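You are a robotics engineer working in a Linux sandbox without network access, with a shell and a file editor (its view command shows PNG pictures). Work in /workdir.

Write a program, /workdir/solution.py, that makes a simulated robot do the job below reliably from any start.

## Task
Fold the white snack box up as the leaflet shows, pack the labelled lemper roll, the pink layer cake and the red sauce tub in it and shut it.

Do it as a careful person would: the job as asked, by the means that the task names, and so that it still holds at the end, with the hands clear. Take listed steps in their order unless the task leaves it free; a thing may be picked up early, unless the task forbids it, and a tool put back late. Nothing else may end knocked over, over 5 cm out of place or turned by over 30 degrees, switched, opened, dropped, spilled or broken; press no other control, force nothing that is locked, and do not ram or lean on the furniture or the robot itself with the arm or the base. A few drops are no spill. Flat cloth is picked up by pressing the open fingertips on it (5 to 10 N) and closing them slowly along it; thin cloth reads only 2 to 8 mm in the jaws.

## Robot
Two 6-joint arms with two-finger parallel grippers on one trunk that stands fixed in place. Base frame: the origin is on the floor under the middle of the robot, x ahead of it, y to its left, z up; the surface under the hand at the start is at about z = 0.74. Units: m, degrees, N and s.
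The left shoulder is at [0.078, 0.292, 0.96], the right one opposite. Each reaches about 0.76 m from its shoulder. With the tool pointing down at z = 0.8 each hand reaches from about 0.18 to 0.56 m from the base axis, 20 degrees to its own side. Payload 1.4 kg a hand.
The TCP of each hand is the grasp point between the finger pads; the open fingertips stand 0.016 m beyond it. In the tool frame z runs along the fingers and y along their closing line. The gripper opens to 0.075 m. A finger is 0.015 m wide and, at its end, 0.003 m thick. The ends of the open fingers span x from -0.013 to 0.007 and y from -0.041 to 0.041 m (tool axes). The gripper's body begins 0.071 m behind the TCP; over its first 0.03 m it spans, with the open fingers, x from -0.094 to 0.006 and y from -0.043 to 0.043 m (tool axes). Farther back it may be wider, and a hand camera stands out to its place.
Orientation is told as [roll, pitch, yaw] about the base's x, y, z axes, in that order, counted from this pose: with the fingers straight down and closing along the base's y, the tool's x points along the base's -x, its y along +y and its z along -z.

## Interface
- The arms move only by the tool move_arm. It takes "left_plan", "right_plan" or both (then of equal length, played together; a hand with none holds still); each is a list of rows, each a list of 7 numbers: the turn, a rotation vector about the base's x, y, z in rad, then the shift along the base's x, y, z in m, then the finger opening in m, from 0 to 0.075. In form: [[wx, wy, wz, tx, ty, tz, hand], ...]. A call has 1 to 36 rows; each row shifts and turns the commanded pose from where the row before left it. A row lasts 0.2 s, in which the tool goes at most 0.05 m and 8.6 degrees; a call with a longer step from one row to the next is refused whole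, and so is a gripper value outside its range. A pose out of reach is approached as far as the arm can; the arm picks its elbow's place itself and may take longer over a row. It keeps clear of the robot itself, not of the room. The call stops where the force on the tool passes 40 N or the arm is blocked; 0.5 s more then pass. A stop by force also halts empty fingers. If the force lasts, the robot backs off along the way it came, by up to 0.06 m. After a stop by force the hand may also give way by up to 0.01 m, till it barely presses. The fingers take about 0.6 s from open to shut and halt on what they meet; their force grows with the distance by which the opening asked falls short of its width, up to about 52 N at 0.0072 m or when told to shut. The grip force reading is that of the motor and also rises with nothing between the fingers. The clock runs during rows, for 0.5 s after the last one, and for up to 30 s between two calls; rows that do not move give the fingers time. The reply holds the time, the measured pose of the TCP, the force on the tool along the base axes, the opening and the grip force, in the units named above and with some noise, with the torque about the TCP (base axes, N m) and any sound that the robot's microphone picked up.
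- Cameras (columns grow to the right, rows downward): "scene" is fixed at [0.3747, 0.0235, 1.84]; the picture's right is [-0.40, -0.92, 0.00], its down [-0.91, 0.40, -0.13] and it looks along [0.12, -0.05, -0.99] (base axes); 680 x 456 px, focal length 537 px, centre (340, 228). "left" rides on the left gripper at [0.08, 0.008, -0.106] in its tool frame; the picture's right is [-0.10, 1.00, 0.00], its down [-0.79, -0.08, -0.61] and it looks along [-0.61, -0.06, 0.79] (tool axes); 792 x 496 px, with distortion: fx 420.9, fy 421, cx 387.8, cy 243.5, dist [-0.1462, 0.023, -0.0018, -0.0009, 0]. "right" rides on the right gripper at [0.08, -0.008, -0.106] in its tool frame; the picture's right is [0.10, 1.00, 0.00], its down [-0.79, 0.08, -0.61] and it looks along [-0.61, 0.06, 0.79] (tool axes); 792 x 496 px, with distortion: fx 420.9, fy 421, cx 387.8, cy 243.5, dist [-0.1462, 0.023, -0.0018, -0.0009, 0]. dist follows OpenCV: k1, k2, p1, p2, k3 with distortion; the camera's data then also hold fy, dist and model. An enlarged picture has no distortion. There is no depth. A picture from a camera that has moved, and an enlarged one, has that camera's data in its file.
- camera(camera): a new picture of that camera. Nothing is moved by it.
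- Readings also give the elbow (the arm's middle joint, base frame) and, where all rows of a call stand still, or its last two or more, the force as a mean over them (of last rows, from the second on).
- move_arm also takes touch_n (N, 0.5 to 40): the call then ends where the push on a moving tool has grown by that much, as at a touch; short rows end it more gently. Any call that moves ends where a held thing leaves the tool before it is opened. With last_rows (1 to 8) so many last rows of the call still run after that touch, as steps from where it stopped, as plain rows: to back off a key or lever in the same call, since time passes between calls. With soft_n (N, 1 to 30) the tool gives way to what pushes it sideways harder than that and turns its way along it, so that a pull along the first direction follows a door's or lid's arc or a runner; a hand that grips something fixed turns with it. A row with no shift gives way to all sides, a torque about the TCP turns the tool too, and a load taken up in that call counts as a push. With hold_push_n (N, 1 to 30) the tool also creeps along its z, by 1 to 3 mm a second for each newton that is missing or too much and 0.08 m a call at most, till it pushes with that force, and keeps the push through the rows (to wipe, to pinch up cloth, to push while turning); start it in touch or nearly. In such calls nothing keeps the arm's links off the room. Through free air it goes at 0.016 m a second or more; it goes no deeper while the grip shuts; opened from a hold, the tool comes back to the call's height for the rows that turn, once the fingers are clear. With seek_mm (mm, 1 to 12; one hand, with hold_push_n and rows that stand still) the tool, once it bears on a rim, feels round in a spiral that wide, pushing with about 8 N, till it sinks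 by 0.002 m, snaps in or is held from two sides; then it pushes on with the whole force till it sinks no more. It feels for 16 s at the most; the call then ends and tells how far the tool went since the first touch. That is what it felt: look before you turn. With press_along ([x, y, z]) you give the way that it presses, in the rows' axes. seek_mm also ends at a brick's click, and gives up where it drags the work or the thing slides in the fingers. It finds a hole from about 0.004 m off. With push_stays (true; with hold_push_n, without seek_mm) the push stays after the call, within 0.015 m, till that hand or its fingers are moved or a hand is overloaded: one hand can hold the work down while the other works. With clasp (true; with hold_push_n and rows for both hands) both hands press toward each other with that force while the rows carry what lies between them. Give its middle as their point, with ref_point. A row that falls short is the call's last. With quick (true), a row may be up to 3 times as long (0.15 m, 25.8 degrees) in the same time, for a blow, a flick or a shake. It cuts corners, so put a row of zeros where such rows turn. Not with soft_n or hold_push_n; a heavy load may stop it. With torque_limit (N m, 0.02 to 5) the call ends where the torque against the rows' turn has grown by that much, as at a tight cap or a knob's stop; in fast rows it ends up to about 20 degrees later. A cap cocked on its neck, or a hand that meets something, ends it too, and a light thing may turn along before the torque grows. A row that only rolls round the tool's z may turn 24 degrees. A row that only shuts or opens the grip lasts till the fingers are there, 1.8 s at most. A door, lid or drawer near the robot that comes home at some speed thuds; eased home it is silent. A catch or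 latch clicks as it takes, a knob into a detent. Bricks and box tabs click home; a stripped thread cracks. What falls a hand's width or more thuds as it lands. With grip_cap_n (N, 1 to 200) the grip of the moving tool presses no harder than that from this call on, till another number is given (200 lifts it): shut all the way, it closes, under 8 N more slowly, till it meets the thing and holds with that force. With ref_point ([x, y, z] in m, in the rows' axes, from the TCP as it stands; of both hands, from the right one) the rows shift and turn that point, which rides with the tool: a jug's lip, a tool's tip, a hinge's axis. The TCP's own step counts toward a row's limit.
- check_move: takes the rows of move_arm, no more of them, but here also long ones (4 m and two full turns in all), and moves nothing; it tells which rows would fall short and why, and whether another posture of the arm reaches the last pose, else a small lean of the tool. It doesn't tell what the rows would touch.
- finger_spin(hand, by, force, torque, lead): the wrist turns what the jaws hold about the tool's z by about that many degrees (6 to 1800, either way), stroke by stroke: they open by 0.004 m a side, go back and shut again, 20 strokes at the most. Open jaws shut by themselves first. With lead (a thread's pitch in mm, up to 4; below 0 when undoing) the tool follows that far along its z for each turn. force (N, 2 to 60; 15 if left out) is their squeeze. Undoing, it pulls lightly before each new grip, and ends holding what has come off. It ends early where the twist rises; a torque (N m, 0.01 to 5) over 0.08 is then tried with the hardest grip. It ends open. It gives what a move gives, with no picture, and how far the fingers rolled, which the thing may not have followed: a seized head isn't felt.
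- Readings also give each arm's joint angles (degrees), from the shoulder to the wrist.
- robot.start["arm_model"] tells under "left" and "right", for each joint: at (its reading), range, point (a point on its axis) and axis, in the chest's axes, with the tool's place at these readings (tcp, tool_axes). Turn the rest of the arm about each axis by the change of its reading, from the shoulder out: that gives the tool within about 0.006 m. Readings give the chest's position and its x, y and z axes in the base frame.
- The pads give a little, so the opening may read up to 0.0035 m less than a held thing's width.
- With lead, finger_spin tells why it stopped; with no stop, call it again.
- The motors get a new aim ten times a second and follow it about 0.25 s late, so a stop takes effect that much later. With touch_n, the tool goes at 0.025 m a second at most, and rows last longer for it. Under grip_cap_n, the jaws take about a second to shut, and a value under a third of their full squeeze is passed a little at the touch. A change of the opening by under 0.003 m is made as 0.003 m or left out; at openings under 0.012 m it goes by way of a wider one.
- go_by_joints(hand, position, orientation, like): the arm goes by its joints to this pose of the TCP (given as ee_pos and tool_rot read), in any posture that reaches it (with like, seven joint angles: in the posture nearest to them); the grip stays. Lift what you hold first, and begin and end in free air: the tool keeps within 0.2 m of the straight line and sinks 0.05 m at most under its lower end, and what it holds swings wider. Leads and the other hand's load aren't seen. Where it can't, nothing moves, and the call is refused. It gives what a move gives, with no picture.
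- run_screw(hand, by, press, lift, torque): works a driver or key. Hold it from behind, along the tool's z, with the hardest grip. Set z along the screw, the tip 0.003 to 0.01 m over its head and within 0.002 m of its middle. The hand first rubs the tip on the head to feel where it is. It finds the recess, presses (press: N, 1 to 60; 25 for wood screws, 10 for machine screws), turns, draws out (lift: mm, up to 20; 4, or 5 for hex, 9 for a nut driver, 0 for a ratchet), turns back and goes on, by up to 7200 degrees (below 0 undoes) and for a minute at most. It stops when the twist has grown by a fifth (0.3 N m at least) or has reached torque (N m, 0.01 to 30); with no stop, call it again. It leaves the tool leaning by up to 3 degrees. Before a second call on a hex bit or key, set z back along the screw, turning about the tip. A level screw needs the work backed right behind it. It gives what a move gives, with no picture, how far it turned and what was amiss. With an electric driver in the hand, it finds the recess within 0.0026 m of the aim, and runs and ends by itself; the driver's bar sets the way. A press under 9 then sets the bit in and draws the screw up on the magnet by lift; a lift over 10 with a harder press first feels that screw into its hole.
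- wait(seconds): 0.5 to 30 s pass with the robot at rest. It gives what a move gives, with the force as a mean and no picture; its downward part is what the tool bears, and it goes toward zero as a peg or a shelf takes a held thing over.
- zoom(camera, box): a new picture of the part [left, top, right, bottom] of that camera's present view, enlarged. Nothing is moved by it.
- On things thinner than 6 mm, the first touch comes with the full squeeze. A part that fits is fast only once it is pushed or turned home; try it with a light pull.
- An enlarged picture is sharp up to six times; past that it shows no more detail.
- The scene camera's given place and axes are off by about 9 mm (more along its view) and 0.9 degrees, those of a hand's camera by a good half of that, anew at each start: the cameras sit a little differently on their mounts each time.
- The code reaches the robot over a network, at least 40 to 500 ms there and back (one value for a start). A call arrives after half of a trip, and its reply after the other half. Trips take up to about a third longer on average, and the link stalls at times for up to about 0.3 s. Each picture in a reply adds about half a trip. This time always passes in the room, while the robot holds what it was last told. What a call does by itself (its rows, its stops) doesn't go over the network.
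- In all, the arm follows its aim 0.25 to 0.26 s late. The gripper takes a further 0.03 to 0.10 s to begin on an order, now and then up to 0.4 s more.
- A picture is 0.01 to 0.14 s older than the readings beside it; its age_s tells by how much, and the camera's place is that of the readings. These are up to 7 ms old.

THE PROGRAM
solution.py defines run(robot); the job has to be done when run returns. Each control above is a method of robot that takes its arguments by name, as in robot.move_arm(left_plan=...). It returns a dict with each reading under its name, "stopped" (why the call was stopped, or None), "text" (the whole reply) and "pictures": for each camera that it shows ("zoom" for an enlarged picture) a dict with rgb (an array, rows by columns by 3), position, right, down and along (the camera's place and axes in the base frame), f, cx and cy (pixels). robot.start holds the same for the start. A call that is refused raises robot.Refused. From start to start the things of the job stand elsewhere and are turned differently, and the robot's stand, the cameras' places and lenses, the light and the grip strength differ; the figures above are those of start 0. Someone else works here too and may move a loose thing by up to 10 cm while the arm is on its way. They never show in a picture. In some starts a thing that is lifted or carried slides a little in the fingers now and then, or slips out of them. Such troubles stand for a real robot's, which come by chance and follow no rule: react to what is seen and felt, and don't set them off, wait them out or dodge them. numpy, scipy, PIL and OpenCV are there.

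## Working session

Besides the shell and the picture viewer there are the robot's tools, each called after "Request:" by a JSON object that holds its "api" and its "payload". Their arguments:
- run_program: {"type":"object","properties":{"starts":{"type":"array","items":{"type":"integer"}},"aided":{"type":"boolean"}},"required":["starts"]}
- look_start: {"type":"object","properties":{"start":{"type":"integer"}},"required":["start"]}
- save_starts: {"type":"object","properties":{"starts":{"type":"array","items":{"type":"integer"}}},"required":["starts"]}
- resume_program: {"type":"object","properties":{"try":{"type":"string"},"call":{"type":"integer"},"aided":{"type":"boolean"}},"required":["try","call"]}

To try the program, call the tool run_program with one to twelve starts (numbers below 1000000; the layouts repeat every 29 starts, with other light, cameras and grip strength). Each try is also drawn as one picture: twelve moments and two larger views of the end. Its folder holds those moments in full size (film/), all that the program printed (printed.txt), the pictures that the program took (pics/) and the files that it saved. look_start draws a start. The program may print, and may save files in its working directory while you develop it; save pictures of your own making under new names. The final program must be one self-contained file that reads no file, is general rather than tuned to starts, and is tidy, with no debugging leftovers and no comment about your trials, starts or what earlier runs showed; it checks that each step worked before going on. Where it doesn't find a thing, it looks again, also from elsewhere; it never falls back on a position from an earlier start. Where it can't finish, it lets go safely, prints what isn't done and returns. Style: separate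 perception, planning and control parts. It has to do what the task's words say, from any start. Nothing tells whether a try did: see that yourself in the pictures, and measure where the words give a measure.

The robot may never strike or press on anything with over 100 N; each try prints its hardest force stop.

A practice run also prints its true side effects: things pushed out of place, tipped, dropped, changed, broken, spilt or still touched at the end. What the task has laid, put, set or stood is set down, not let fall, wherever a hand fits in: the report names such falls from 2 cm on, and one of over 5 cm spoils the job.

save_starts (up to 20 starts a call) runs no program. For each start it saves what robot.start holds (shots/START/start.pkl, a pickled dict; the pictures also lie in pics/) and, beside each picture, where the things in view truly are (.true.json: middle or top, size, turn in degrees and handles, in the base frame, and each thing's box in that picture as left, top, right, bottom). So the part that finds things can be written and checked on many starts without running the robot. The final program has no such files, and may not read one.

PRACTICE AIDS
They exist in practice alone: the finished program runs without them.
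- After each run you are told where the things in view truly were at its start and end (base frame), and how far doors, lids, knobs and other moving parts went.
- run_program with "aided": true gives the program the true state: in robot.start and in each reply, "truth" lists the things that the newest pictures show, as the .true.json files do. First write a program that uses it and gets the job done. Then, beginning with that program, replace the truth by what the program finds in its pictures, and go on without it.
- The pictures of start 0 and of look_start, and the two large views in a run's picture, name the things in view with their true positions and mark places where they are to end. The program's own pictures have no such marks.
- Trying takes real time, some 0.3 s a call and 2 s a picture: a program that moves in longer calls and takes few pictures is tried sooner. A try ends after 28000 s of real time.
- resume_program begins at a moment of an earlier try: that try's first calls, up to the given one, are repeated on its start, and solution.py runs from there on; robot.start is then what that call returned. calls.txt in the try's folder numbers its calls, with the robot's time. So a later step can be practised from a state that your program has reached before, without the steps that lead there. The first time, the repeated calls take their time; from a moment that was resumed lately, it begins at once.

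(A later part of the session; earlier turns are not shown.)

```bash
cd /workdir; ls; head -30 solution.py; cat runs/126_start227/log.txt | head -150
```

```text
dev
marks
pics
runs
shots
solution.py
src
start0
tools
view
import sys,os; sys.path.insert(0,'/workdir/dev')
from R import *
def run(robot): main(robot,last=11)
== 0 find the box and the snacks
[1s 0.81 w171][2s 0.84 w369][3l 0.81 w259][4l 0.86 w193][5l 0.81 w202][6r 0.86 w362][7r 0.79 w286][8r 0.85 w249]#29 snacks [0.59, 0.91, 0.95] roll at [509 155] err(12,-23,-4) z0 tilt0 cake at [685  34] err(6,-25,-4) z0 tilt0  tub at [ 491 -540] err(-16,-15,0) z0 tilt0 open [74.9, 74.9]
MARK 0 call 29 t=41
side -1
== 1 lay the blank out
[9s 0.81 w171][10s 0.84 w369]#34 snacks [0.76] roll at [509 155] err(10,-18,0) z0 tilt0 open [74.9, 74.9]
#36 seen 0.75 open [74.9, 74.9]
#38 seen 0.71 roll at [509 155] err(6,-17,-2) z0 tilt0 open [74.9, 74.9]
  NOTE 41 stopped in row 10 (left hand): the held thing left the tool; the commanded pose is now the measured one
#42 gripped roll at [509 153] err(7,-16,-2) z0 tilt0 open [53.9, 74.9]
#43 has force 2.6 share 0.36 open [53.9, 74.9]
#45 has force 2.7 share 0.38 roll at [559 350] err(-43,-213,-12) z14 tilt1 open [53.9, 74.9]
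#47 set down roll at [558 350] err(-42,-213,-10) z0 tilt0 open [53.9, 74.9]
#51 snacks [0.75] roll at [559 350] err(17,-21,-2) z0 tilt0 open [74.9, 74.9]
[11s 0.81 w171][12s 0.84 w369]#54 snacks [0.89] cake at [685  34] err(6,-23,-2) z0 tilt0 open [74.9, 74.9]
#56 seen 0.74 open [74.9, 74.9]
#58 seen 0.64 cake at [685  34] err(2,-20,-1) z0 tilt0 open [74.9, 74.9]
#61 gripped cake at [687  33] err(2,-22,-2) z0 tilt0 open [55.6, 74.9]
#62 has force 0.1 share 0.18 open [55.6, 74.9]
#66 has force 0.0 share 0.00 open [54.9, 74.9]
#67 trouble open [54.9, 74.9]
#69 has force 0.0 share 0.00 open [54.9, 74.9]
!! check_grip:2211 < move:2244 < move_aside:2273 < park:2266
#70 setback: the layer cake is not in the fingers r(101,-222,189)F(-0,0,0)o75 box d(-13,8,2) | 
Trying again: the layer cake is not in the fingers.
[13s 0.81 w171][14s 0.84 w369]#75 snacks [0.9] cake at [687  33] err(5,-25,-2) z0 tilt0 open [74.9, 74.9]
#78 seen 0.56 open [74.9, 67.9]
#80 seen 0.47 cake at [687  33] err(-4,-23,-2) z0 tilt0 open [74.9, 67.9]
#83 gripped cake at [687  34] err(-4,-25,-3) z0 tilt0 open [74.9, 29.4]
#84 has force 1.9 share 0.32 open [74.9, 29.4]
#87 has force 2.0 share 0.37 cake at [ 406 -456] err(277,465,-58) z25 tilt1 open [74.9, 29.4]
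#89 set down cake at [ 409 -457] err(274,466,-58) z0 tilt0 open [74.9, 29.4]
#97 snacks [0.59] cake at [ 407 -457] err(-10,-18,-2) z0 tilt0 open [74.9, 74.9]
[15s 0.81 w171][16s 0.84 w369]#108 snacks [0.94]  tub at [ 491 -540] err(-16,-14,0) z0 tilt0 open [74.9, 74.9]
[17s 0.81 w171][18s 0.84 w369]#112 blank r(104,-220,190)F(-0,-0,0)o75 box d(-13,8,2) | 
[19s 0.83 w247]#116 slid r(-60,118,2)F(-2,2,-7)o0 box d(-121,26,26) | 
[20s 0.69 w177][21s 0.74 w367]#121 blank box d(-11,9,3) | 
[22s 0.70 w257]#125 slid l(-229,143,4)F(-3,-1,-6)o0 r(23,44,1)F(-1,2,-5)o0 box d(-82,59,30) | 
[23s 0.70 w182][24s 0.72 w375]#130 blank box d(-9,12,2) | 
[25s 0.67 w255]#134 slid r(42,-15,1)F(1,3,-6)o0 box d(-29,54,19) | 
[26s 0.70 w185][27s 0.71 w369]#139 blank box d(-7,14,2) | 
[28s 0.67 w243]#143 slid l(47,226,4)F(-3,1,-6)o0 r(29,-94,0)F(3,1,-6)o0 box d(-4,17,5) | 
[29s 0.68 w185][30s 0.70 w367]#148 blank box d(-6,15,2) | 
[31s 0.68 w185][32s 0.70 w367]#151 snacks [0.77] roll at [559 350] err(16,-21,-1) z0 tilt0 open [74.5, 74.5]
[33s 0.68 w185][34s 0.70 w367]#159 snacks [0.59] cake at [ 407 -457] err(-11,-18,-2) z0 tilt0 open [74.5, 74.5]
[35s 0.68 w185][36s 0.70 w367]#162 snacks [0.6]  tub at [ 491 -540] err(-16,-14,0) z0 tilt0 open [74.5, 74.5]
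[37l 0.84 w277][38l 0.67 w283][39l 0.86 w173][40l 0.86 w132][41l 0.77 w301][42r 0.83 w249][43r 0.68 w358][44r 0.86 w180][45r 0.81 w225][46r 0.75 w300][47s 0.70 w367]#185 looked box d(-4,19,2) | 
MARK 1 call 185 t=280
== 2 raise the front and back walls
[48s 0.70 w367]#186 looked box d(-4,19,2) | 
[49s 0.70 w307][50r 0.84 w173]#192 edge l(-29,89,6)F(0,-1,-22)o74 r(-36,-126,0)F(-0,5,-2)o30 box d(-3,17,2) | 
#194 raised l(-27,88,7)F(0,-3,-22)o74 r(-33,-4,156)F(-0,0,-1)o30 box d(-2,16,2) tilt1 | back=1.3
[51r 0.84 w172]#197 tilt 1.3354918894693515 l(-29,90,7)F(0,-1,-22)o74 r(16,-117,101)F(0,1,-1)o50 box d(-3,18,3) tilt1 | 
[52r 0.84 w166]#200 edge l(-29,89,6)F(0,-1,-22)o74 r(-37,-126,2)F(0,5,-2)o30 box d(-2,17,2) tilt1 | 
#202 raised l(-27,89,7)F(0,-4,-22)o74 r(-35,-14,148)F(-0,1,0)o29 box d(-3,51,2) tilt62 | front=6.0 back=62.1 o+=2.0 o-=2.0
[53r 0.60 w174]#205 tilt 24.16768391451565 l(-29,89,7)F(0,-1,-22)o74 r(14,-117,101)F(0,0,-1)o50 box d(-2,24,2) tilt24 | front=1.1 back=23.7
#209 pinched r(39,-37,91)F(-1,-1,1)o2 box d(-3,34,2) tilt42 | front=3.4 back=41.0 o+=1.0 o-=0.8
#211 overfolded r(-43,39,46)F(0,-0,-1)o2 box d(-104,69,38) tilt17 | front=121.7 back=27.3 o+=-0.3 o-=-0.9
#213 front bent r(54,-64,12)F(1,-1,-2)o2 box d(-3,-12,25) | front=117.6 back=26.2 o-=0.5
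#214 turned r(-34,-113,14)F(-1,-0,1)o2 box d(2,-30,-57) | front=75.6 back=23.7
[54s 0.50 w317]#217 looked box d(-16,9,3) | front=70.9 w-=0.7
[55s 0.80 w343]#218 measured back 23.6 true back=23.7? box d(-16,9,3) | 
!! check_bend:2134 < raise_walls:2409
#218 setback: a panel has sprung back to 24 degrees box d(-16,9,3) | 
Trying again: a panel has sprung back to 24 degrees.
[56s 0.79 w343]#219 looked box d(-16,9,3) | 
[57s 0.77 w171][58s 0.79 w343]#222 snacks [0.76] roll at [559 350] err(16,-26,-1) z0 tilt0 open [74.5, 74.9]
[59s 0.77 w171][60s 0.79 w343]#230 snacks [0.58] cake at [ 407 -457] err(-19,-20,-2) z0 tilt0 open [74.5, 74.9]
[61s 0.77 w171][62s 0.79 w343]#241 snacks [0.95]  tub at [ 491 -540] err(-24,-18,0) z0 tilt0 open [74.5, 74.9]
[63s 0.77 w171][64s 0.79 w343]#245 blank box d(-16,9,3) | lid=-1.4?
[65s 0.12 w246 REJECTED]!! confirm_box:2124 < bring_blank:2325 < lay_out:2337 < raise_walls:2376
#248 setback: the box is not where it was l(-28,219,25)F(-0,-0,0)o0 r(206,-34,34)F(-0,0,-1)o27 box d(-12,-38,-14) tilt23 | 
Trying again: the box is not where it was.
[66s 0.09 w342 REJECTED][67s 0.40 w171 REJECTED][68r 0.25 w170 REJECTED][69s 0.37 w107 REJECTED][70l 0.30 w171 REJECTED][71r 0.23 w256 REJECTED]!! find_box:2109 < look_at_box:2116 < raise_walls:2374
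#261 setback: the box is not to be seen l(-228,-1,207)F(-0,0,1)o75 r(39,-137,211)F(0,0,-0)o75 box d(-12,-38,-14) tilt23 | 
Trying again: the box is not to be seen.
[72s 0.10 w341 REJECTED][73s 0.40 w171 REJECTED][74r 0.13 w176 REJECTED][75s 0.37 w106 REJECTED][76l 0.30 w172 REJECTED][77r 0.22 w265 REJECTED]!! find_box:2109 < look_at_box:2116 < raise_walls:2374
#274 setback: the box is not to be seen l(-227,-1,211)F(0,0,-0)o75 r(38,-139,209)F(0,0,0)o75 box d(-12,-38,-14) tilt23 | 
Trying again: the box is not to be seen.
[78s 0.10 w341 REJECTED][79s 0.39 w171 REJECTED][80r 0.13 w169 REJECTED][81s 0.38 w110 REJECTED][82l 0.30 w170 REJECTED][83r 0.22 w265 REJECTED]!! find_box:2109 < look_at_box:2116 < raise_walls:2374 Setback('the box is not to be seen')
#288 failed l(-229,-1,208)F(0,0,1)o75 r(40,-142,210)F(0,0,-0)o75 box d(-12,-38,-14) tilt23 | 
END FAILED in 2 raise the front and back walls at call 287: Setback('the box is not to be seen') | front=70.9 back=23.9? lid=-1.1?
```

```bash
cd /workdir; cat src/g_job.py
```

```text
# ----------------------------------------------------------------------------
# The job
# ----------------------------------------------------------------------------
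class Job:
    def __init__(self, robot):
        self.estimate = Estimate()
        self.arms = Arms(robot, self.estimate)
        self.eyes = Eyes(robot, self.arms)
        self.tabletop, self.bench = self.eyes.tabletop, None
        self.loose, self.missed, self.holding = {}, [], set()
        self.homes = {hand: raised_aim(hand) if self.eyes.shadow(hand, rest_aim(hand)) > 0.3 else rest_aim(hand)
                      for hand in HANDS}

    @property
    def carton(self):
        return self.estimate.carton()

    def note(self, text):
        pass

    def persist(self, step, *args, tries=5):
        """Does a step; after a setback clears the hands and does it again."""
        for attempt in range(1, tries):
            try:
                return step(*args)
            except Setback as setback:
                self.note('setback: %s' % setback)
                print('Trying again: %s.' % setback)
                self.clear_hands(keep_hold=attempt == 1)
        return step(*args)

    def give_up(self):
        """Lets go of everything, by the plainest means if need be."""
        try:
            self.clear_hands(keep_hold=False)
        except Setback:
            for hand in HANDS:
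                self.arms.escape(hand, OPEN)

    # Moving the hands

    def obstacles(self, but=None):
        snacks = [snack.points() for name, snack in self.loose.items() if name != but]
        return np.vstack([carton_points(self.carton, ('base',)), self.tabletop.obstacles()] + snacks)

    def travel(self, hand, goal):
        arms, other = self.arms, OTHER[hand]
        obstacles = np.vstack([self.obstacles(),
                               piece_points(robot_pieces(other, arms.joints(other), arms.opening(other)))])
        arms.swing({hand: plan_travel(hand, arms.aim[hand], goal, obstacles)})
        arms.realign(hand)

    def retire(self, *hands, to=None):
        for hand in hands:
            goal = to(hand) if to else self.homes[hand]
            if np.linalg.norm(self.arms.aim[hand].point - goal.point) > 0.005:
                self.travel(hand, goal)

    def let_up(self, *hands, back=0.03):
        aims = {hand: self.arms.aim[hand] for hand in hands}
        self.arms.follow({hand: [aim.relaxed(), aim.withdrawn(back)] for hand, aim in aims.items()}, pace=0.02)

    def press(self, hand, aims):
        """Pushes as hard as the aims ask, or as the robot's force limit allows."""
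        try:
            self.arms.follow({hand: aims})
        except Stopped:
            self.arms.follow({hand: [aims[-1].relaxed()], OTHER[hand]: [self.arms.aim[OTHER[hand]]]})

    def take(self, hand, grip, opening, back, rise=0.0):
        """Comes in along the fingers and shuts them on card."""
        self.travel(hand, grip.but(opening=opening).withdrawn(back).shifted(rise * Z))
        if not self.holding:
            self.confirm_box()
        self.arms.follow({hand: [grip.relaxed().but(opening=opening)]}, pace=0.02)
        self.shut_on_card(hand, [grip.relaxed(), grip], 35)

    def shut_on_card(self, hand, aims, force=25):
        self.arms.follow({hand: aims}, grip_cap_n=force)
        self.check_card(hand)

    def check_card(self, hand):
        if self.arms.opening(hand) < 0.0012:
            raise Setback('the %s hand does not have the card' % hand)

    def let_go(self, hand, opening=0.02, back=0.06, rise=0.015):
        aim = self.arms.aim[hand].relaxed()
        opened = aim.but(opening=opening)
        self.holding.discard(hand)
        self.arms.follow({hand: [aim] + [opened] * 3 + [opened.withdrawn(back).shifted(rise * Z)]}, pace=0.02)

    def clear_hands(self, keep_hold):
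        """The hands stop pushing, open, draw back from where they truly are and go to rest."""
        kept = {hand for hand in self.holding if keep_hold and self.arms.opening(hand) > 0.0012}
        if self.holding and not kept and not any(map(self.carton.walled, HAND_AT)):
            self.estimate.expect_bend('front', 61, 5)
        for hand in sorted(set(HANDS) - kept, key=lambda hand: (hand in self.holding, hand)):
            now = self.arms.actual(hand).relaxed()
            if np.linalg.norm(now.point - self.homes[hand].point) > 0.03:
                now = now.but(opening=min(self.arms.opening(hand) + 0.014, OPEN))
                way = [now] * 4 + [aim for aim in (now.withdrawn(0.04), now.withdrawn(0.09))
                                   if reach_margin(hand, [aim]) > 2]
                try:
                    self.arms.follow({hand: way}, pace=0.02)
                    self.retire(hand)
                except Setback:
                    self.arms.escape(hand, now.opening)
                    self.retire(hand)
        self.holding = kept

    # Finding things

    def views_from_elsewhere(self, *scene_views):
        """Ever more views of the table, for as long as they are asked for; hands that hold the box stay."""
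        free = [hand for hand in HANDS if hand not in self.holding]
        for from_afar, from_near in ((None, rest_aim), (lookout_aim, lookout_aim)):
            self.retire(*free, to=from_afar)
            yield from (look() for look in scene_views)
            self.retire(*free, to=from_near)
            yield from (self.eyes.view(hand) for hand in free)

    def find_box(self, twists=range(-36, 37, 6), least=0.55):
        for view in self.views_from_elsewhere(lambda: self.eyes.view('scene')):
            if self.eyes.search_box(view, twists, least):
                return view
        raise Setback('the box is not to be seen')

    def look_at_box(self, shift=0.006, twist=2, least=0.4):
        self.estimate.doubt_place(shift, twist)
        if self.carton.bends['back'] > 45:
            self.estimate.doubt_bends(['lid', 'flap', ('wing', 1), ('wing', -1)], 1)
        if not self.eyes.refine(self.eyes.box_view(), least=least):
            self.find_box(least=least)
        self.note('looked')

    def confirm_box(self):
        """Makes sure that the box, which no hand holds, has stayed in its place."""
        planned = self.carton
        self.estimate.doubt_place(0.003, 1)
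        if not (self.eyes.refine(self.eyes.box_view(), least=0.42) and self.carton.near(planned, 0.007, 3)):
            raise Setback('the box is not where it was')

    def check_bend(self, crease, least, most, cameras):
        """Measures a crease with the first of the cameras that shows it."""
        for camera in cameras:
            view = self.eyes.box_view() if camera == 'scene' else self.eyes.view(camera)
            angle = self.eyes.measure_bend(view, crease, 0, most)
            self.note('measured %s %s' % (crease, angle))
            if angle is not None:
                if angle < least:
                    raise Setback('a panel has sprung back to %.0f degrees' % angle)
                return

    def find_snacks(self, snacks):
        """Looks round each snack's last place, then all over the table."""
        def area(x, y, half):
            return lambda: self.eyes.close_up(vec(x, y, TABLE) + cuboid((-half, half), (-half, half), (0,)))

        areas = [area(*self.loose[snack.name].foot[:2], 0.13) for snack in snacks if snack.name in self.loose]
        best = {snack.name: (None, 0.3) for snack in snacks}
        for view in self.views_from_elsewhere(*areas, *(area(0.46, y, 0.25) for y in (0.22, -0.38, -0.05))):
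            for snack in snacks:
                seen = self.eyes.spot(view, snack.at(TABLE * Z, 0))
                best[snack.name] = max(best[snack.name], seen, key=lambda pair: pair[1])
            if min(score for _, score in best.values()) > 0.5:
                break
        for name, (snack, _) in best.items():
            if snack is None:
                raise Setback('the %s is not to be seen' % name)
            self.loose[name] = snack
        self.note('snacks %s' % [float(round(score, 2)) for _, score in best.values()])

    def calibrate(self, count):
        """Each hand's camera looks at the flat blank, which shows where the hand truly is."""
        views = []
        for hand in HANDS:
            for aim in plan_survey(hand, self.carton)[:count]:
                self.travel(hand, aim)
                view = self.eyes.view(hand)
                if self.estimate.mount_spread(hand) > 0.002:
                    self.estimate.learn_mount(view)
                views += [view] if self.eyes.refine(view, WIDE_SEARCH) else []
            self.retire(hand)
        return views

    def survey(self):
        first = [self.eyes.wrap(self.eyes.robot.start['pictures'][hand], hand) for hand in HANDS]
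        for view in first:
            self.estimate.learn_mount(view)
        self.arms.swing({hand: [self.homes[hand]] for hand in HANDS})
        views = [self.eyes.scene, self.find_box(range(0, 360, 6))] + self.calibrate(3)
        self.retire(*HANDS, to=rest_aim)
        self.eyes.map_table(views + [self.eyes.view(hand) for hand in HANDS])
        side = 1 if cosd(self.carton.yaw) < 0 else -1
        self.bench = Bench(side, self.tabletop.overrun(Bench(side, 0).flat))
        self.find_snacks(SNACKS)

    # Moving the snacks

    def pick(self, snack, grip):
        """Comes down on a snack in steps, looking again before each, and gives it as it was gripped."""
        hand, arms = grip.hand, self.arms
        self.travel(hand, grip.approach(snack)[0])
        for step, tolerance in ((1, 0.03), (2, 0.015)):
            seen, score = self.eyes.spot(self.eyes.view(hand), snack, in_place=True)
            twist = 0 if seen is None or snack.round else wrap(seen.yaw - snack.yaw, 180)
            self.note('seen %.2f' % score)
            if score < 0.3 or np.linalg.norm(seen.foot - snack.foot) > tolerance or abs(twist) > 25:
                raise Setback('the %s is not where it was' % snack.name)
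            snack = self.loose[snack.name] = snack.at(seen.foot, snack.yaw + twist)
            arms.follow({hand: [grip.approach(snack)[step]]})
        arms.settle(hand)
        arms.follow({hand: [grip.shut(snack)] * 10}, grip_cap_n=snack.squeeze)
        self.note('gripped')
        self.check_grip(snack, grip)
        return snack

    def has(self, snack, grip):
        """The fingers are as wide as the snack, and they feel it or the hand's camera sees it between them."""
        hand, arms = grip.hand, self.arms
        self.note('has force %.1f share %.2f' % (arms.grip_force(hand), self.eyes.colour_share(self.eyes.view(hand), grip.held(snack, arms.actual(hand)))))
        held = grip.held(snack, arms.actual(hand))
        return abs(arms.opening(hand) - grip.width(snack)) < 0.012 and (
            arms.grip_force(hand) > 0.8 or self.eyes.colour_share(self.eyes.view(hand), held) > 0.15)

    def check_grip(self, snack, grip):
        if not self.has(snack, grip):
            raise Setback('the %s is not in the fingers' % snack.name)

    def carry(self, grip, stations):
        """Fingers told to shut keep their grip under a lower cap, but don't squeeze anew as soft food gives."""
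        snack = stations[0]
        self.arms.follow({grip.hand: [aim for _, aim in grip.carry(stations)]}, pace=0.015,
                         in_order=lambda: self.has(snack, grip),
                         grip_cap_n=snack.squeeze * (1 if grip.by_ends(snack) else 0.5))

    def set_down(self, snack, grip):
        hand = grip.hand
        self.arms.follow({hand: [self.arms.aim[hand].but(force=-1.5 * Z)]})
        self.note('set down')
        self.let_go(hand, grip.width(snack) + 0.007, HOVER, 0)

    def put_back(self, grip, stations):
        """After a setback a snack that is still in the fingers goes back the way it came."""
        self.arms.wait(2)
        if self.has(stations[0], grip):
            way, now = grip.carry(stations), self.arms.actual(grip.hand).relaxed()
            reached = int(np.argmin([np.linalg.norm(aim.point - now.point) for _, aim in way]))
            self.arms.aim[grip.hand] = now.but(opening=way[0][1].opening)
            self.carry(grip, [snack for snack, _ in way[reached::-1]] + stations[:1])
            self.set_down(stations[0], grip)

    def move(self, grip, stations, halts, check=lambda: None):
        """Picks a snack and takes it through its stations; at those in `halts` the grip and more are checked."""
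        self.missed.append(stations[0].foot)
        snack = self.pick(stations[0], grip)
        stations = [snack] + stations[1:]
        try:
            for first, last in zip((0,) + halts, halts):
                self.carry(grip, stations[first:last + 1])
                self.check_grip(snack, grip)
                check()
            self.carry(grip, stations[halts[-1]:])
        except Setback:
            self.note('trouble')
            self.put_back(grip, stations)
            raise
        self.set_down(snack, grip)
        self.loose[snack.name] = stations[-1]
        self.missed.pop()

    def misses(self, snack):
        """How many moves have failed from the place where a snack stands; each rules out the grip that was tried."""
        return sum(np.linalg.norm(foot - snack.foot) < 0.02 for foot in self.missed)

    def park(self, name):
        """Moves a snack that is in the way, or that could not be packed as it stands."""
        self.find_box()
        self.find_snacks([self.loose[name]])
        snack, obstacles = self.loose[name], self.obstacles(but=name)
        swept = swept_points(self.carton, self.bench, self.tabletop)
        if crowding(snack.foot, swept, []) > 0.008 or not any(packing_grips(snack, obstacles)):
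            self.move_aside(snack, swept)

    def move_aside(self, snack, swept):
        others = [other for other in self.loose.values() if other is not snack]
        plan = plan_parking(snack, others, swept, self.tabletop, self.obstacles(but=snack.name), self.misses(snack))
        if plan is None:
            raise Setback('the %s cannot be moved aside' % snack.name)
        self.move(*plan, halts=(2,))
        parked = self.loose[snack.name]
        self.find_snacks([parked])
        if np.linalg.norm(self.loose[snack.name].foot - parked.foot) > 0.04:
            raise Setback('the %s is not where it was put' % snack.name)

    def make_room(self):
        for snack in SNACKS:
            self.persist(self.park, snack.name)

    def lies_in_box(self, name):
        self.find_snacks([self.loose[name]])
        return (abs(self.carton.local(self.loose[name].foot))[:2] < (85, 55)).all()

    def way_into_box(self, name):
        """The plan for packing a snack; one that allows none as it stands is first put where it does."""
        for _ in range(3):
            snack = self.loose[name]
            plan = plan_packing(snack, self.carton, self.obstacles(but=name), self.misses(snack))
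            if plan:
                return plan
            self.move_aside(snack, np.vstack([carton_points(self.carton) + shift * Y for shift in (-0.04, 0, 0.04)]))
< truncated lines 314-404 >
...grip])
        self.estimate.expect_bend('back', 45, 3)
        self.let_up(holder)
        self.retire(holder)
        self.note('pinched')
        arms.follow({hand: plan_overfolding(self.carton, bench)}, pace=0.02)
        arms.wait(15)
        self.note('overfolded')
        self.check_card(hand)
        arms.follow({hand: plan_front_wall(bench)}, pace=0.02)
        arms.wait(10)
        self.note('front bent')
        eased = bench.turned.bent({'front': 76})
        arms.follow({hand: plan_turning(bench) + [front_grip(eased, side)]}, pace=0.02)
        self.note('turned')
        self.check_card(hand)
        self.let_go(hand, 0.03, 0.11, 0)
        self.estimate.flat = 'base'
        self.estimate.expect_place(eased.centre, eased.yaw, 0.012, 4)
        self.estimate.expect_bend('front', 68, 5)
        self.estimate.expect_bend('back', 67, 5)
        self.estimate.doubt_bends(['lid'], 2)
        self.retire(hand)
        self.look_at_box()
        self.check_bend('back', 40, 90, ('scene',) + HANDS)

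    def take_box(self, side):
        """A hand takes the box, which no hand holds, and brings it to its place."""
        self.look_at_box()
        self.take(HAND_AT[side], box_hold(self.carton, side).relaxed(), 0.03, 0.055, 0.015)
        self.arms.follow({HAND_AT[side]: plan_squaring(self.carton, side)}, pace=0.015)
        self.estimate.expect_place(WORK_PLACE.centre, WORK_PLACE.yaw, 0.006, 2)
        self.estimate.expect_bend('front', 89, 2)
        self.holding.add(HAND_AT[side])

    def fetch_box(self):
        """Brings the walled box back to its place from wherever it has got to."""
        side = -1 if self.carton.centre[1] > 0 else 1
        self.take_box(side)
        self.let_go(HAND_AT[side])
        self.retire(HAND_AT[side])
        self.look_at_box()

    def hold_box(self, side):
        """The hand of one side comes to hold the box, and the other hand is free."""
        hand = HAND_AT[side]
        if not self.holding:
            self.look_at_box()
            if self.carton.walled(side) and not self.carton.near(WORK_PLACE, 0.03, 9):
                self.fetch_box()
            self.take_box(side)
        elif hand not in self.holding:
            self.take(hand, box_hold(self.carton, side), 0.026, 0.055, 0.015)
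            self.holding.add(hand)
        if OTHER[hand] in self.holding:
            self.let_go(OTHER[hand])
        self.look_at_box()

    def release_box(self):
        for hand in sorted(self.holding):
            self.let_go(hand)
        self.retire(*HANDS)

    def work(self, hand, aims, **options):
        """One hand goes through its aims while the other holds the box against it."""
        holder = OTHER[hand]
        hold = self.arms.aim[holder]
        self.arms.follow({hand: aims + aims[-1:], holder: plan_bracing(hold, aims) + [hold]}, **options)
        self.check_card(holder)

    def fold_ear(self, ear, side):
        self.hold_box(-side)
        hand, carton = HAND_AT[side], self.carton
        if ear == 'front ear':
            aims = plan_front_ear(carton, side)
            self.travel(hand, aims[0].withdrawn(0.06))
        else:
            aims = plan_back_ear(carton, side)
            self.travel(hand, aims[0].shifted(0.05 * side * carton.axes[:, 0] + 0.01 * Z))
            self.estimate.expect_bend('back', 57, 5)
        self.work(hand, aims)
        self.estimate.expect_bend((ear, side), 93, 5)
        self.note(ear)
        self.check_bend((ear, side), 60, 125, (hand, 'scene') if ear == 'front ear' else ('scene', hand))

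    def right_back_wall(self, side):
        self.hold_box(-side)
        hand, aims = HAND_AT[side], plan_righting(self.carton, side)
        self.travel(hand, aims[0])
        self.arms.follow({hand: aims[1:]}, pace=0.015)
        self.estimate.expect_bend('back', 80, 3)
        self.eyes.measure_bend(self.eyes.box_view(), 'back', 60, 95)

    def lay_wall_over(self, side):
        """The holder tips the box about a line on its own side, so that a finger gets under the free edge."""
        hand, holder, arms, carton = HAND_AT[side], HAND_AT[-side], self.arms, self.carton
        pivot = 98 if carton.walled(-side) else 150
        aims, hold, out = plan_side_wall(carton, side), arms.aim[holder], side * carton.axes[:, 0]
        under = aims[0].relaxed()
        self.travel(hand, under.shifted(0.035 * out + 0.01 * Z))
        tipped = hold.relaxed().turned(carton.at(-pivot * side, 0), carton.axes[:, 1], -8 * side)
        arms.follow({holder: [hold.relaxed(), tipped]})
        self.note('tilted')
        arms.follow({hand: [under.shifted(0.03 * out), under]})
        arms.follow({hand: aims[:1], holder: [hold.relaxed(), hold]})
        self.work(hand, aims[1:])
        self.note('laid over lag %.0f' % (arms.lag(hand)[2] * 1e3))
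        patch = flat_wall_patch(carton, side)
        if arms.lag(hand)[2] < -0.003 and self.eyes.shows_card(self.eyes.close_up(patch), patch):
            raise Setback('the finger missed the edge of a side wall')

    def expect_side_wall(self, side, angle, spread):
        for crease in ('outer', 'rim', 'inner'):
            self.estimate.expect_bend((crease, side), angle, spread)

    def wall_is_curled(self, side):
        """Whether a side wall has been laid over and has sprung back; in doubt, the hand looks."""
        hand = HAND_AT[side]
        if self.carton.bends['rim', side] > 25:
            self.travel(hand, plan_regaining(self.carton, side)[0].withdrawn(0.06))
            if self.eyes.shows_card(self.eyes.view(hand), flat_wall_patch(self.carton, side)):
                self.expect_side_wall(side, 0, 1)
        return self.carton.bends['rim', side] > 25

    def tuck_wall(self, side):
        """Leaves a side wall doubled between the shut fingers."""
        hand, arms, aims = HAND_AT[side], self.arms, plan_tuck(self.carton, side)
        if self.wall_is_curled(side):
            self.work(hand, plan_regaining(self.carton, side))
            self.note('regained')
            aims = aims[2:]
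        else:
            self.lay_wall_over(side)
        self.expect_side_wall(side, 50, 8)
        arms.follow({hand: aims})
        self.note('tucked')
        if arms.opening(hand) > 0.045:
            raise Setback('a side wall has jammed between the fingers')
        for force in (25, 35, 50):
            arms.follow({hand: [arms.aim[hand].relaxed().but(opening=0.0)] * 3}, grip_cap_n=force)
            if arms.opening(hand) < 0.0115:
                break
        self.note('shut %d' % force)
        if arms.opening(hand) < 0.005:
            raise Setback('a side wall is not between the fingers')

    def roll_side_wall(self, side):
        self.hold_box(-side)
        hand, arms, carton, heard = HAND_AT[side], self.arms, self.carton, self.arms.clicks
        self.tuck_wall(side)
        arms.follow({hand: [side_hold(carton, side, 0.0, 0)]}, grip_cap_n=25)
        for _ in range(5):
            clicked = arms.clicks >= heard + 2
            self.press(hand, [side_hold(carton, side, 0.0, 16)] * 3)
            self.press(hand, [side_hold(carton, side, 0.013, press) for press in (16, 26, 26)])
            self.note('press')
            if clicked:
                break
        if arms.clicks == heard:
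            raise Setback('the tabs of a side wall did not click home')
        arms.follow({hand: [side_hold(carton, side, 0.013, 8), side_hold(carton, side, 0.0, 8)]}, grip_cap_n=20)
        self.expect_side_wall(side, 90, 1)
        for ear in ('front ear', 'back ear'):
            self.estimate.expect_bend((ear, side), 90, 1)
        for wall in ('front', 'back'):
            self.estimate.expect_bend(wall, 88, 2)
        self.holding.add(hand)
        self.note('clicks %d' % (arms.clicks - heard))

    def fold_flap(self, side):
        self.hold_box(-side)
        hand, aims = HAND_AT[side], plan_flap(self.carton, side)
        self.take(hand, aims[0].relaxed(), 0.06, 0.04)
        self.work(hand, aims[:4])
        self.note('flap turned')
        self.work(hand, aims[4:] + aims[-1:] * 5, pace=0.008)
        self.note('flap pushed')
        self.work(hand, [aims[-2].relaxed(), aims[-2].relaxed().shifted(0.02 * Z).withdrawn(0.06)])
        self.estimate.expect_bend('flap', 62, 2)

    def squeeze_wing(self, side, peak):
        """The wing has come round if the fingers shut on two layers of card."""
        hand = HAND_AT[side]
        push, squeeze, leave = plan_wing(self.carton, side, peak)
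        self.travel(hand, push[0].withdrawn(0.04))
        self.work(hand, push)
        self.note('wing pushed')
        self.work(hand, squeeze, grip_cap_n=20)
        self.note('wing squeezed')
        folded = self.arms.opening(hand) > 0.0048
        self.work(hand, leave)
        self.estimate.expect_bend(('wing', side), *((90, 3) if folded else (15, 12)))

    def wing_passes(self, side):
        """Whether the wing is bent far enough to go into the box; the hand on its side looks at it from above."""
        hand, wing = HAND_AT[side], ('wing', side)
        if self.carton.bends[wing] > 60:
            self.travel(hand, plan_wing(self.carton, side, 0)[2][-1])
            angle = self.eyes.measure_bend(self.eyes.view(hand), wing, 65, 110)
            self.note('measured %s %s' % (wing, angle))
        return self.carton.bends[wing] > WING_PASSES

    def fold_wing(self, side):
        self.hold_box(-side)
        if self.wing_passes(side):
            return
        for peak in (6.7, 7.5, 8.3):
            self.squeeze_wing(side, peak)
            if self.wing_passes(side):
                return
            self.look_at_box()
        raise Setback('a wing of the lid does not stay bent')

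    def set_fork(self, side):
        """The fingers get astride the flap's crease, with the flap folded far enough to pass the front wall."""
        hand = HAND_AT[side]
        for lead in (0.7, 1.4, 0.0):
            self.travel(hand, plan_fork_entry(self.carton, side, 0)[0].withdrawn(0.02))
            self.estimate.doubt_bends(['lid', 'flap'], 3)
            self.eyes.refine(self.eyes.view(hand), least=0.4)
            self.note('looked')
            aims = plan_fork_entry(self.carton, side, lead)
            self.work(hand, aims)
            self.note('entered lag %s' % (self.arms.lag(hand) @ self.carton.axes * 1e3).round())
            if np.linalg.norm(self.arms.lag(hand)) < 0.04:
                self.work(hand, [lid_fork(self.carton, side, self.carton.bends['lid'] + 4)])
                self.note('astride lag %s' % (self.arms.lag(hand) @ self.carton.axes * 1e3).round())
                if abs(self.arms.lag(hand)[2] + 0.004) < 0.016 and self.arms.opening(hand) < FORK + 0.004:
                    return
            self.work(hand, [self.arms.actual(hand).relaxed().but(opening=0.068), aims[0]])
        raise Setback('the flap did not go between the fingers')

    def lift_fork(self, hand, lid):
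        """The fingers open and rise off the lid, which keeps about the angle `lid`."""
        now = self.arms.actual(hand).relaxed()
        opened = now.but(opening=OPEN)
        self.estimate.expect_bend('lid', lid, 8)
        self.estimate.expect_bend('flap', 82, 4)
        self.arms.follow({hand: [now, opened.shifted(0.03 * Z), opened.shifted(0.1 * Z)]})
        self.note('lifted')

    def lower_lid(self, side):
        hand, arms, carton, angle = HAND_AT[side], self.arms, self.carton, 54
        arms.follow({hand: [lid_fork(carton, side, t) for t in (6, 14, 26, 40, angle)]})
        self.note('lid %d lag %.0f' % (angle, arms.lag(hand)[2] * 1e3))
        if arms.lag(hand)[2] > 0.015:
            self.lift_fork(hand, 7)
            for wing in HAND_AT:
                self.estimate.expect_bend(('wing', wing), WING_PASSES - 3, 1)
            raise Setback('the lid does not go down')
        for _ in range(6):
            now = arms.actual(hand)
            spare = (now.point[2] - abs(now.axes[2, 1]) * FORK / 2 - TABLE) / MM - 77
            if spare < 3:
                break
            angle += np.clip(spare / 2, 2, 8)
            arms.follow({hand: [lid_fork(carton, side, angle)]})
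            self.note('lid %d' % angle)
        aims = plan_shutting(carton, side, 70)
        arms.follow({hand: aims})
        self.note('shutting lag %.0f' % (arms.lag(hand)[2] * 1e3))
        if arms.lag(hand)[2] > 0.01:
            self.lift_fork(hand, 30)
            raise Setback('the lid does not go home')
        arms.wait(7)
        arms.follow({hand: [aims[-1].relaxed(), aims[-1].relaxed().shifted(0.08 * Z)]})

    def shut_lid(self, side):
        hand = HAND_AT[side]
        for wing in [wing for wing in (-side, side) if self.carton.bends['wing', wing] < WING_PASSES - 2]:
            self.fold_wing(wing)
        self.hold_box(-side)
        self.set_fork(side)
        self.let_go(OTHER[hand])
        self.retire(OTHER[hand])
        self.lower_lid(side)
        self.retire(hand)
        for crease in ('lid', 'flap'):
            self.estimate.expect_bend(crease, 90, 2)
        self.look_at_box(0.012, 3)
        self.travel(hand, side_lookout(self.carton, side))
        angle = self.eyes.measure_by_outline(self.eyes.view(hand), 'lid', 30, 92)
        self.note('measured lid %s' % angle)
        self.retire(hand)
        if angle < 82:
            self.estimate.expect_bend('lid', angle, 4)
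            raise Setback('the lid has sprung open again')


def job_steps(job):
    """The steps in the leaflet's order. The ears are folded first on the side whose wall is rolled in last."""
    def first():
        return -job.bench.side

    return ([('find the box and the snacks', job.survey), ('lay the blank out', job.lay_out),
             ('raise the front and back walls', job.raise_walls)]
            + [('fold a %s in' % ear, lambda ear=ear, sign=sign: job.fold_ear(ear, sign * first()))
               for sign in (1, -1) for ear in ('back ear', 'front ear')]
            + [('set the back wall upright', lambda: job.right_back_wall(-first())),
               ('roll the first side wall in', lambda: job.roll_side_wall(-first())),
               ('roll the second side wall in', lambda: job.roll_side_wall(first())),
               ('let the box go', job.release_box)]
            + [('pack the %s' % snack.name, lambda snack=snack: job.pack(snack.name)) for snack in SNACKS]
            + [('bend the tuck flap', lambda: job.fold_flap(1)), ('bend the right wing', lambda: job.fold_wing(1)),
               ('bend the left wing', lambda: job.fold_wing(-1)), ('shut the lid', lambda: job.shut_lid(-1))])


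def run(robot):
    job = Job(robot)
    steps = job_steps(job)
    for index, (_, step) in enumerate(steps):
        try:
            job.persist(step)
        except Exception as trouble:
            print('Gave up: %s. Not done: %s.' % (trouble, '; '.join(name for name, _ in steps[index:])))
            job.give_up()
            return
    print('The box is folded, packed and shut.')
```

```bash
cd /workdir; cp /tmp/solution125.py solution.py; sed -n 305,412p src/g_job.py
```

```text
    def way_into_box(self, name):
        """The plan for packing a snack; one that allows none as it stands is first put where it does."""
        for _ in range(3):
            snack = self.loose[name]
            plan = plan_packing(snack, self.carton, self.obstacles(but=name), self.misses(snack))
            if plan:
                return plan
            self.move_aside(snack, np.vstack([carton_points(self.carton) + shift * Y for shift in (-0.04, 0, 0.04)]))
        raise Setback('there is no way to get the %s into the box' % name)

    def pack(self, name):
        self.look_at_box()
        if not self.carton.near(WORK_PLACE, 0.03, 9):
            self.fetch_box()
        if not self.lies_in_box(name):
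            self.move(*self.way_into_box(name), halts=(3, 4), check=self.confirm_box)
            self.retire(*HANDS)
            self.look_at_box()
            if not self.lies_in_box(name):
                raise Setback('the %s is not in the box' % name)
        del self.loose[name]

    # Bringing the blank to the bench

    def bring_blank(self):
        for _ in range(8):
            self.find_box()
            self.note('blank')
            carton, goal = self.carton, self.bench.flat
            if carton.near(goal, 0.014, 4):
                return
            way = plan_slide_way(carton, carton.towards(goal, 1 / FOLLOWS), self.tabletop)
            strokes = plan_slide(way, self.tabletop)
            if strokes is None:
                way = plan_slide_way(carton, Carton(way[-1].centre, carton.yaw), self.tabletop)
                strokes = plan_drag(way, self.tabletop)
            for hand, aims in strokes.items():
                self.travel(hand, aims[0].withdrawn(0.03))
            self.confirm_box()
            self.arms.follow({hand: [aims[0].relaxed()] + aims for hand, aims in strokes.items()}, pace=0.015)
            self.note('slid')
            self.let_up(*strokes)
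            end = carton.towards(way[max(map(len, strokes.values())) - 1], FOLLOWS)
            self.estimate.expect_place(end.centre, end.yaw, 0.02, 6)
        raise Setback('the blank does not follow the fingers')

    def lay_out(self):
        """Leaves the flat blank at its place on the bench, with room round it."""
        self.make_room()
        if not self.carton.near(self.bench.flat, 0.014, 4):
            self.bring_blank()
            self.make_room()
        self.calibrate(5)
        self.look_at_box()

    # Folding

    def tip_base(self, hand, hold):
        """With the back wall held flat, the base is raised and let down again; gives the tilt that it keeps."""
        side, arms = self.bench.side, self.arms
        push = self.carton.axes[:, 1]
        self.estimate.flat = 'back'
        for squeeze in (9.5, 10.5, 11.5, 11.5):
            self.travel(hand, plan_raising(self.carton, side, squeeze)[0].relaxed().shifted(0.02 * Z - 0.007 * push))
            self.estimate.doubt_place(0.003, 1)
            self.eyes.refine(self.eyes.view(hand))
            aims, down = plan_raising(self.carton, side, squeeze), -2.4 * Z * (self.carton.bends['back'] < 2)
            to_edge = [aims[0].shifted(-0.006 * push).but(force=down), aims[0].but(force=5 * push + down)]
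            arms.follow({hand: to_edge}, pace=0.007)
            self.note('edge')
            arms.follow({hand: aims, OTHER[hand]: plan_counter(hold, aims)})
            arms.wait(2)
            self.note('raised')
            off = [aims[-1].relaxed(), aims[-1].relaxed().shifted(-0.09 * push)]
            arms.follow({hand: off, OTHER[hand]: [hold]}, pace=0.02)
            facing_edge = front_grip(self.carton.bent({'back': 22}), side, -92, 0.05, 23).withdrawn(0.06)
            arms.follow({hand: [facing_edge]}, pace=0.03)
            tilt = self.eyes.measure_bend(self.eyes.view(hand), 'back', 0, 45)
            self.note('tilt %s' % tilt)
            if tilt is not None and tilt > 18.5:
                return tilt
        self.estimate.flat = 'base'
        raise Setback('the base did not come up')

    def raise_walls(self):
        """Folds the back wall and the front wall, and turns the box with its front toward the robot."""
        bench, side, arms = self.bench, self.bench.side, self.arms
        self.look_at_box()
        if not self.carton.near(bench.flat, 0.025, 7):
            self.lay_out()
        hand, holder, hold = HAND_AT[-side], HAND_AT[side], back_wall_hold(self.carton, side)
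        self.travel(holder, hold.withdrawn(0.03))
        self.confirm_box()
        arms.follow({holder: [hold.relaxed(), hold]})
        tilt = self.tip_base(hand, hold)
        around = front_grip(self.carton, side, -92, 0.05, max(45 - tilt, 0))
        grip = front_grip(self.carton.bent({'back': 45}), side)
        arms.follow({hand: [around.withdrawn(0.04), around, grip.but(opening=0.012)]})
        self.shut_on_card(hand, [grip])
        self.estimate.expect_bend('back', 45, 3)
        self.let_up(holder)
        self.retire(holder)
        self.note('pinched')
        arms.follow({hand: plan_overfolding(self.carton, bench)}, pace=0.02)
        arms.wait(15)
        self.note('overfolded')
        self.check_card(hand)
```

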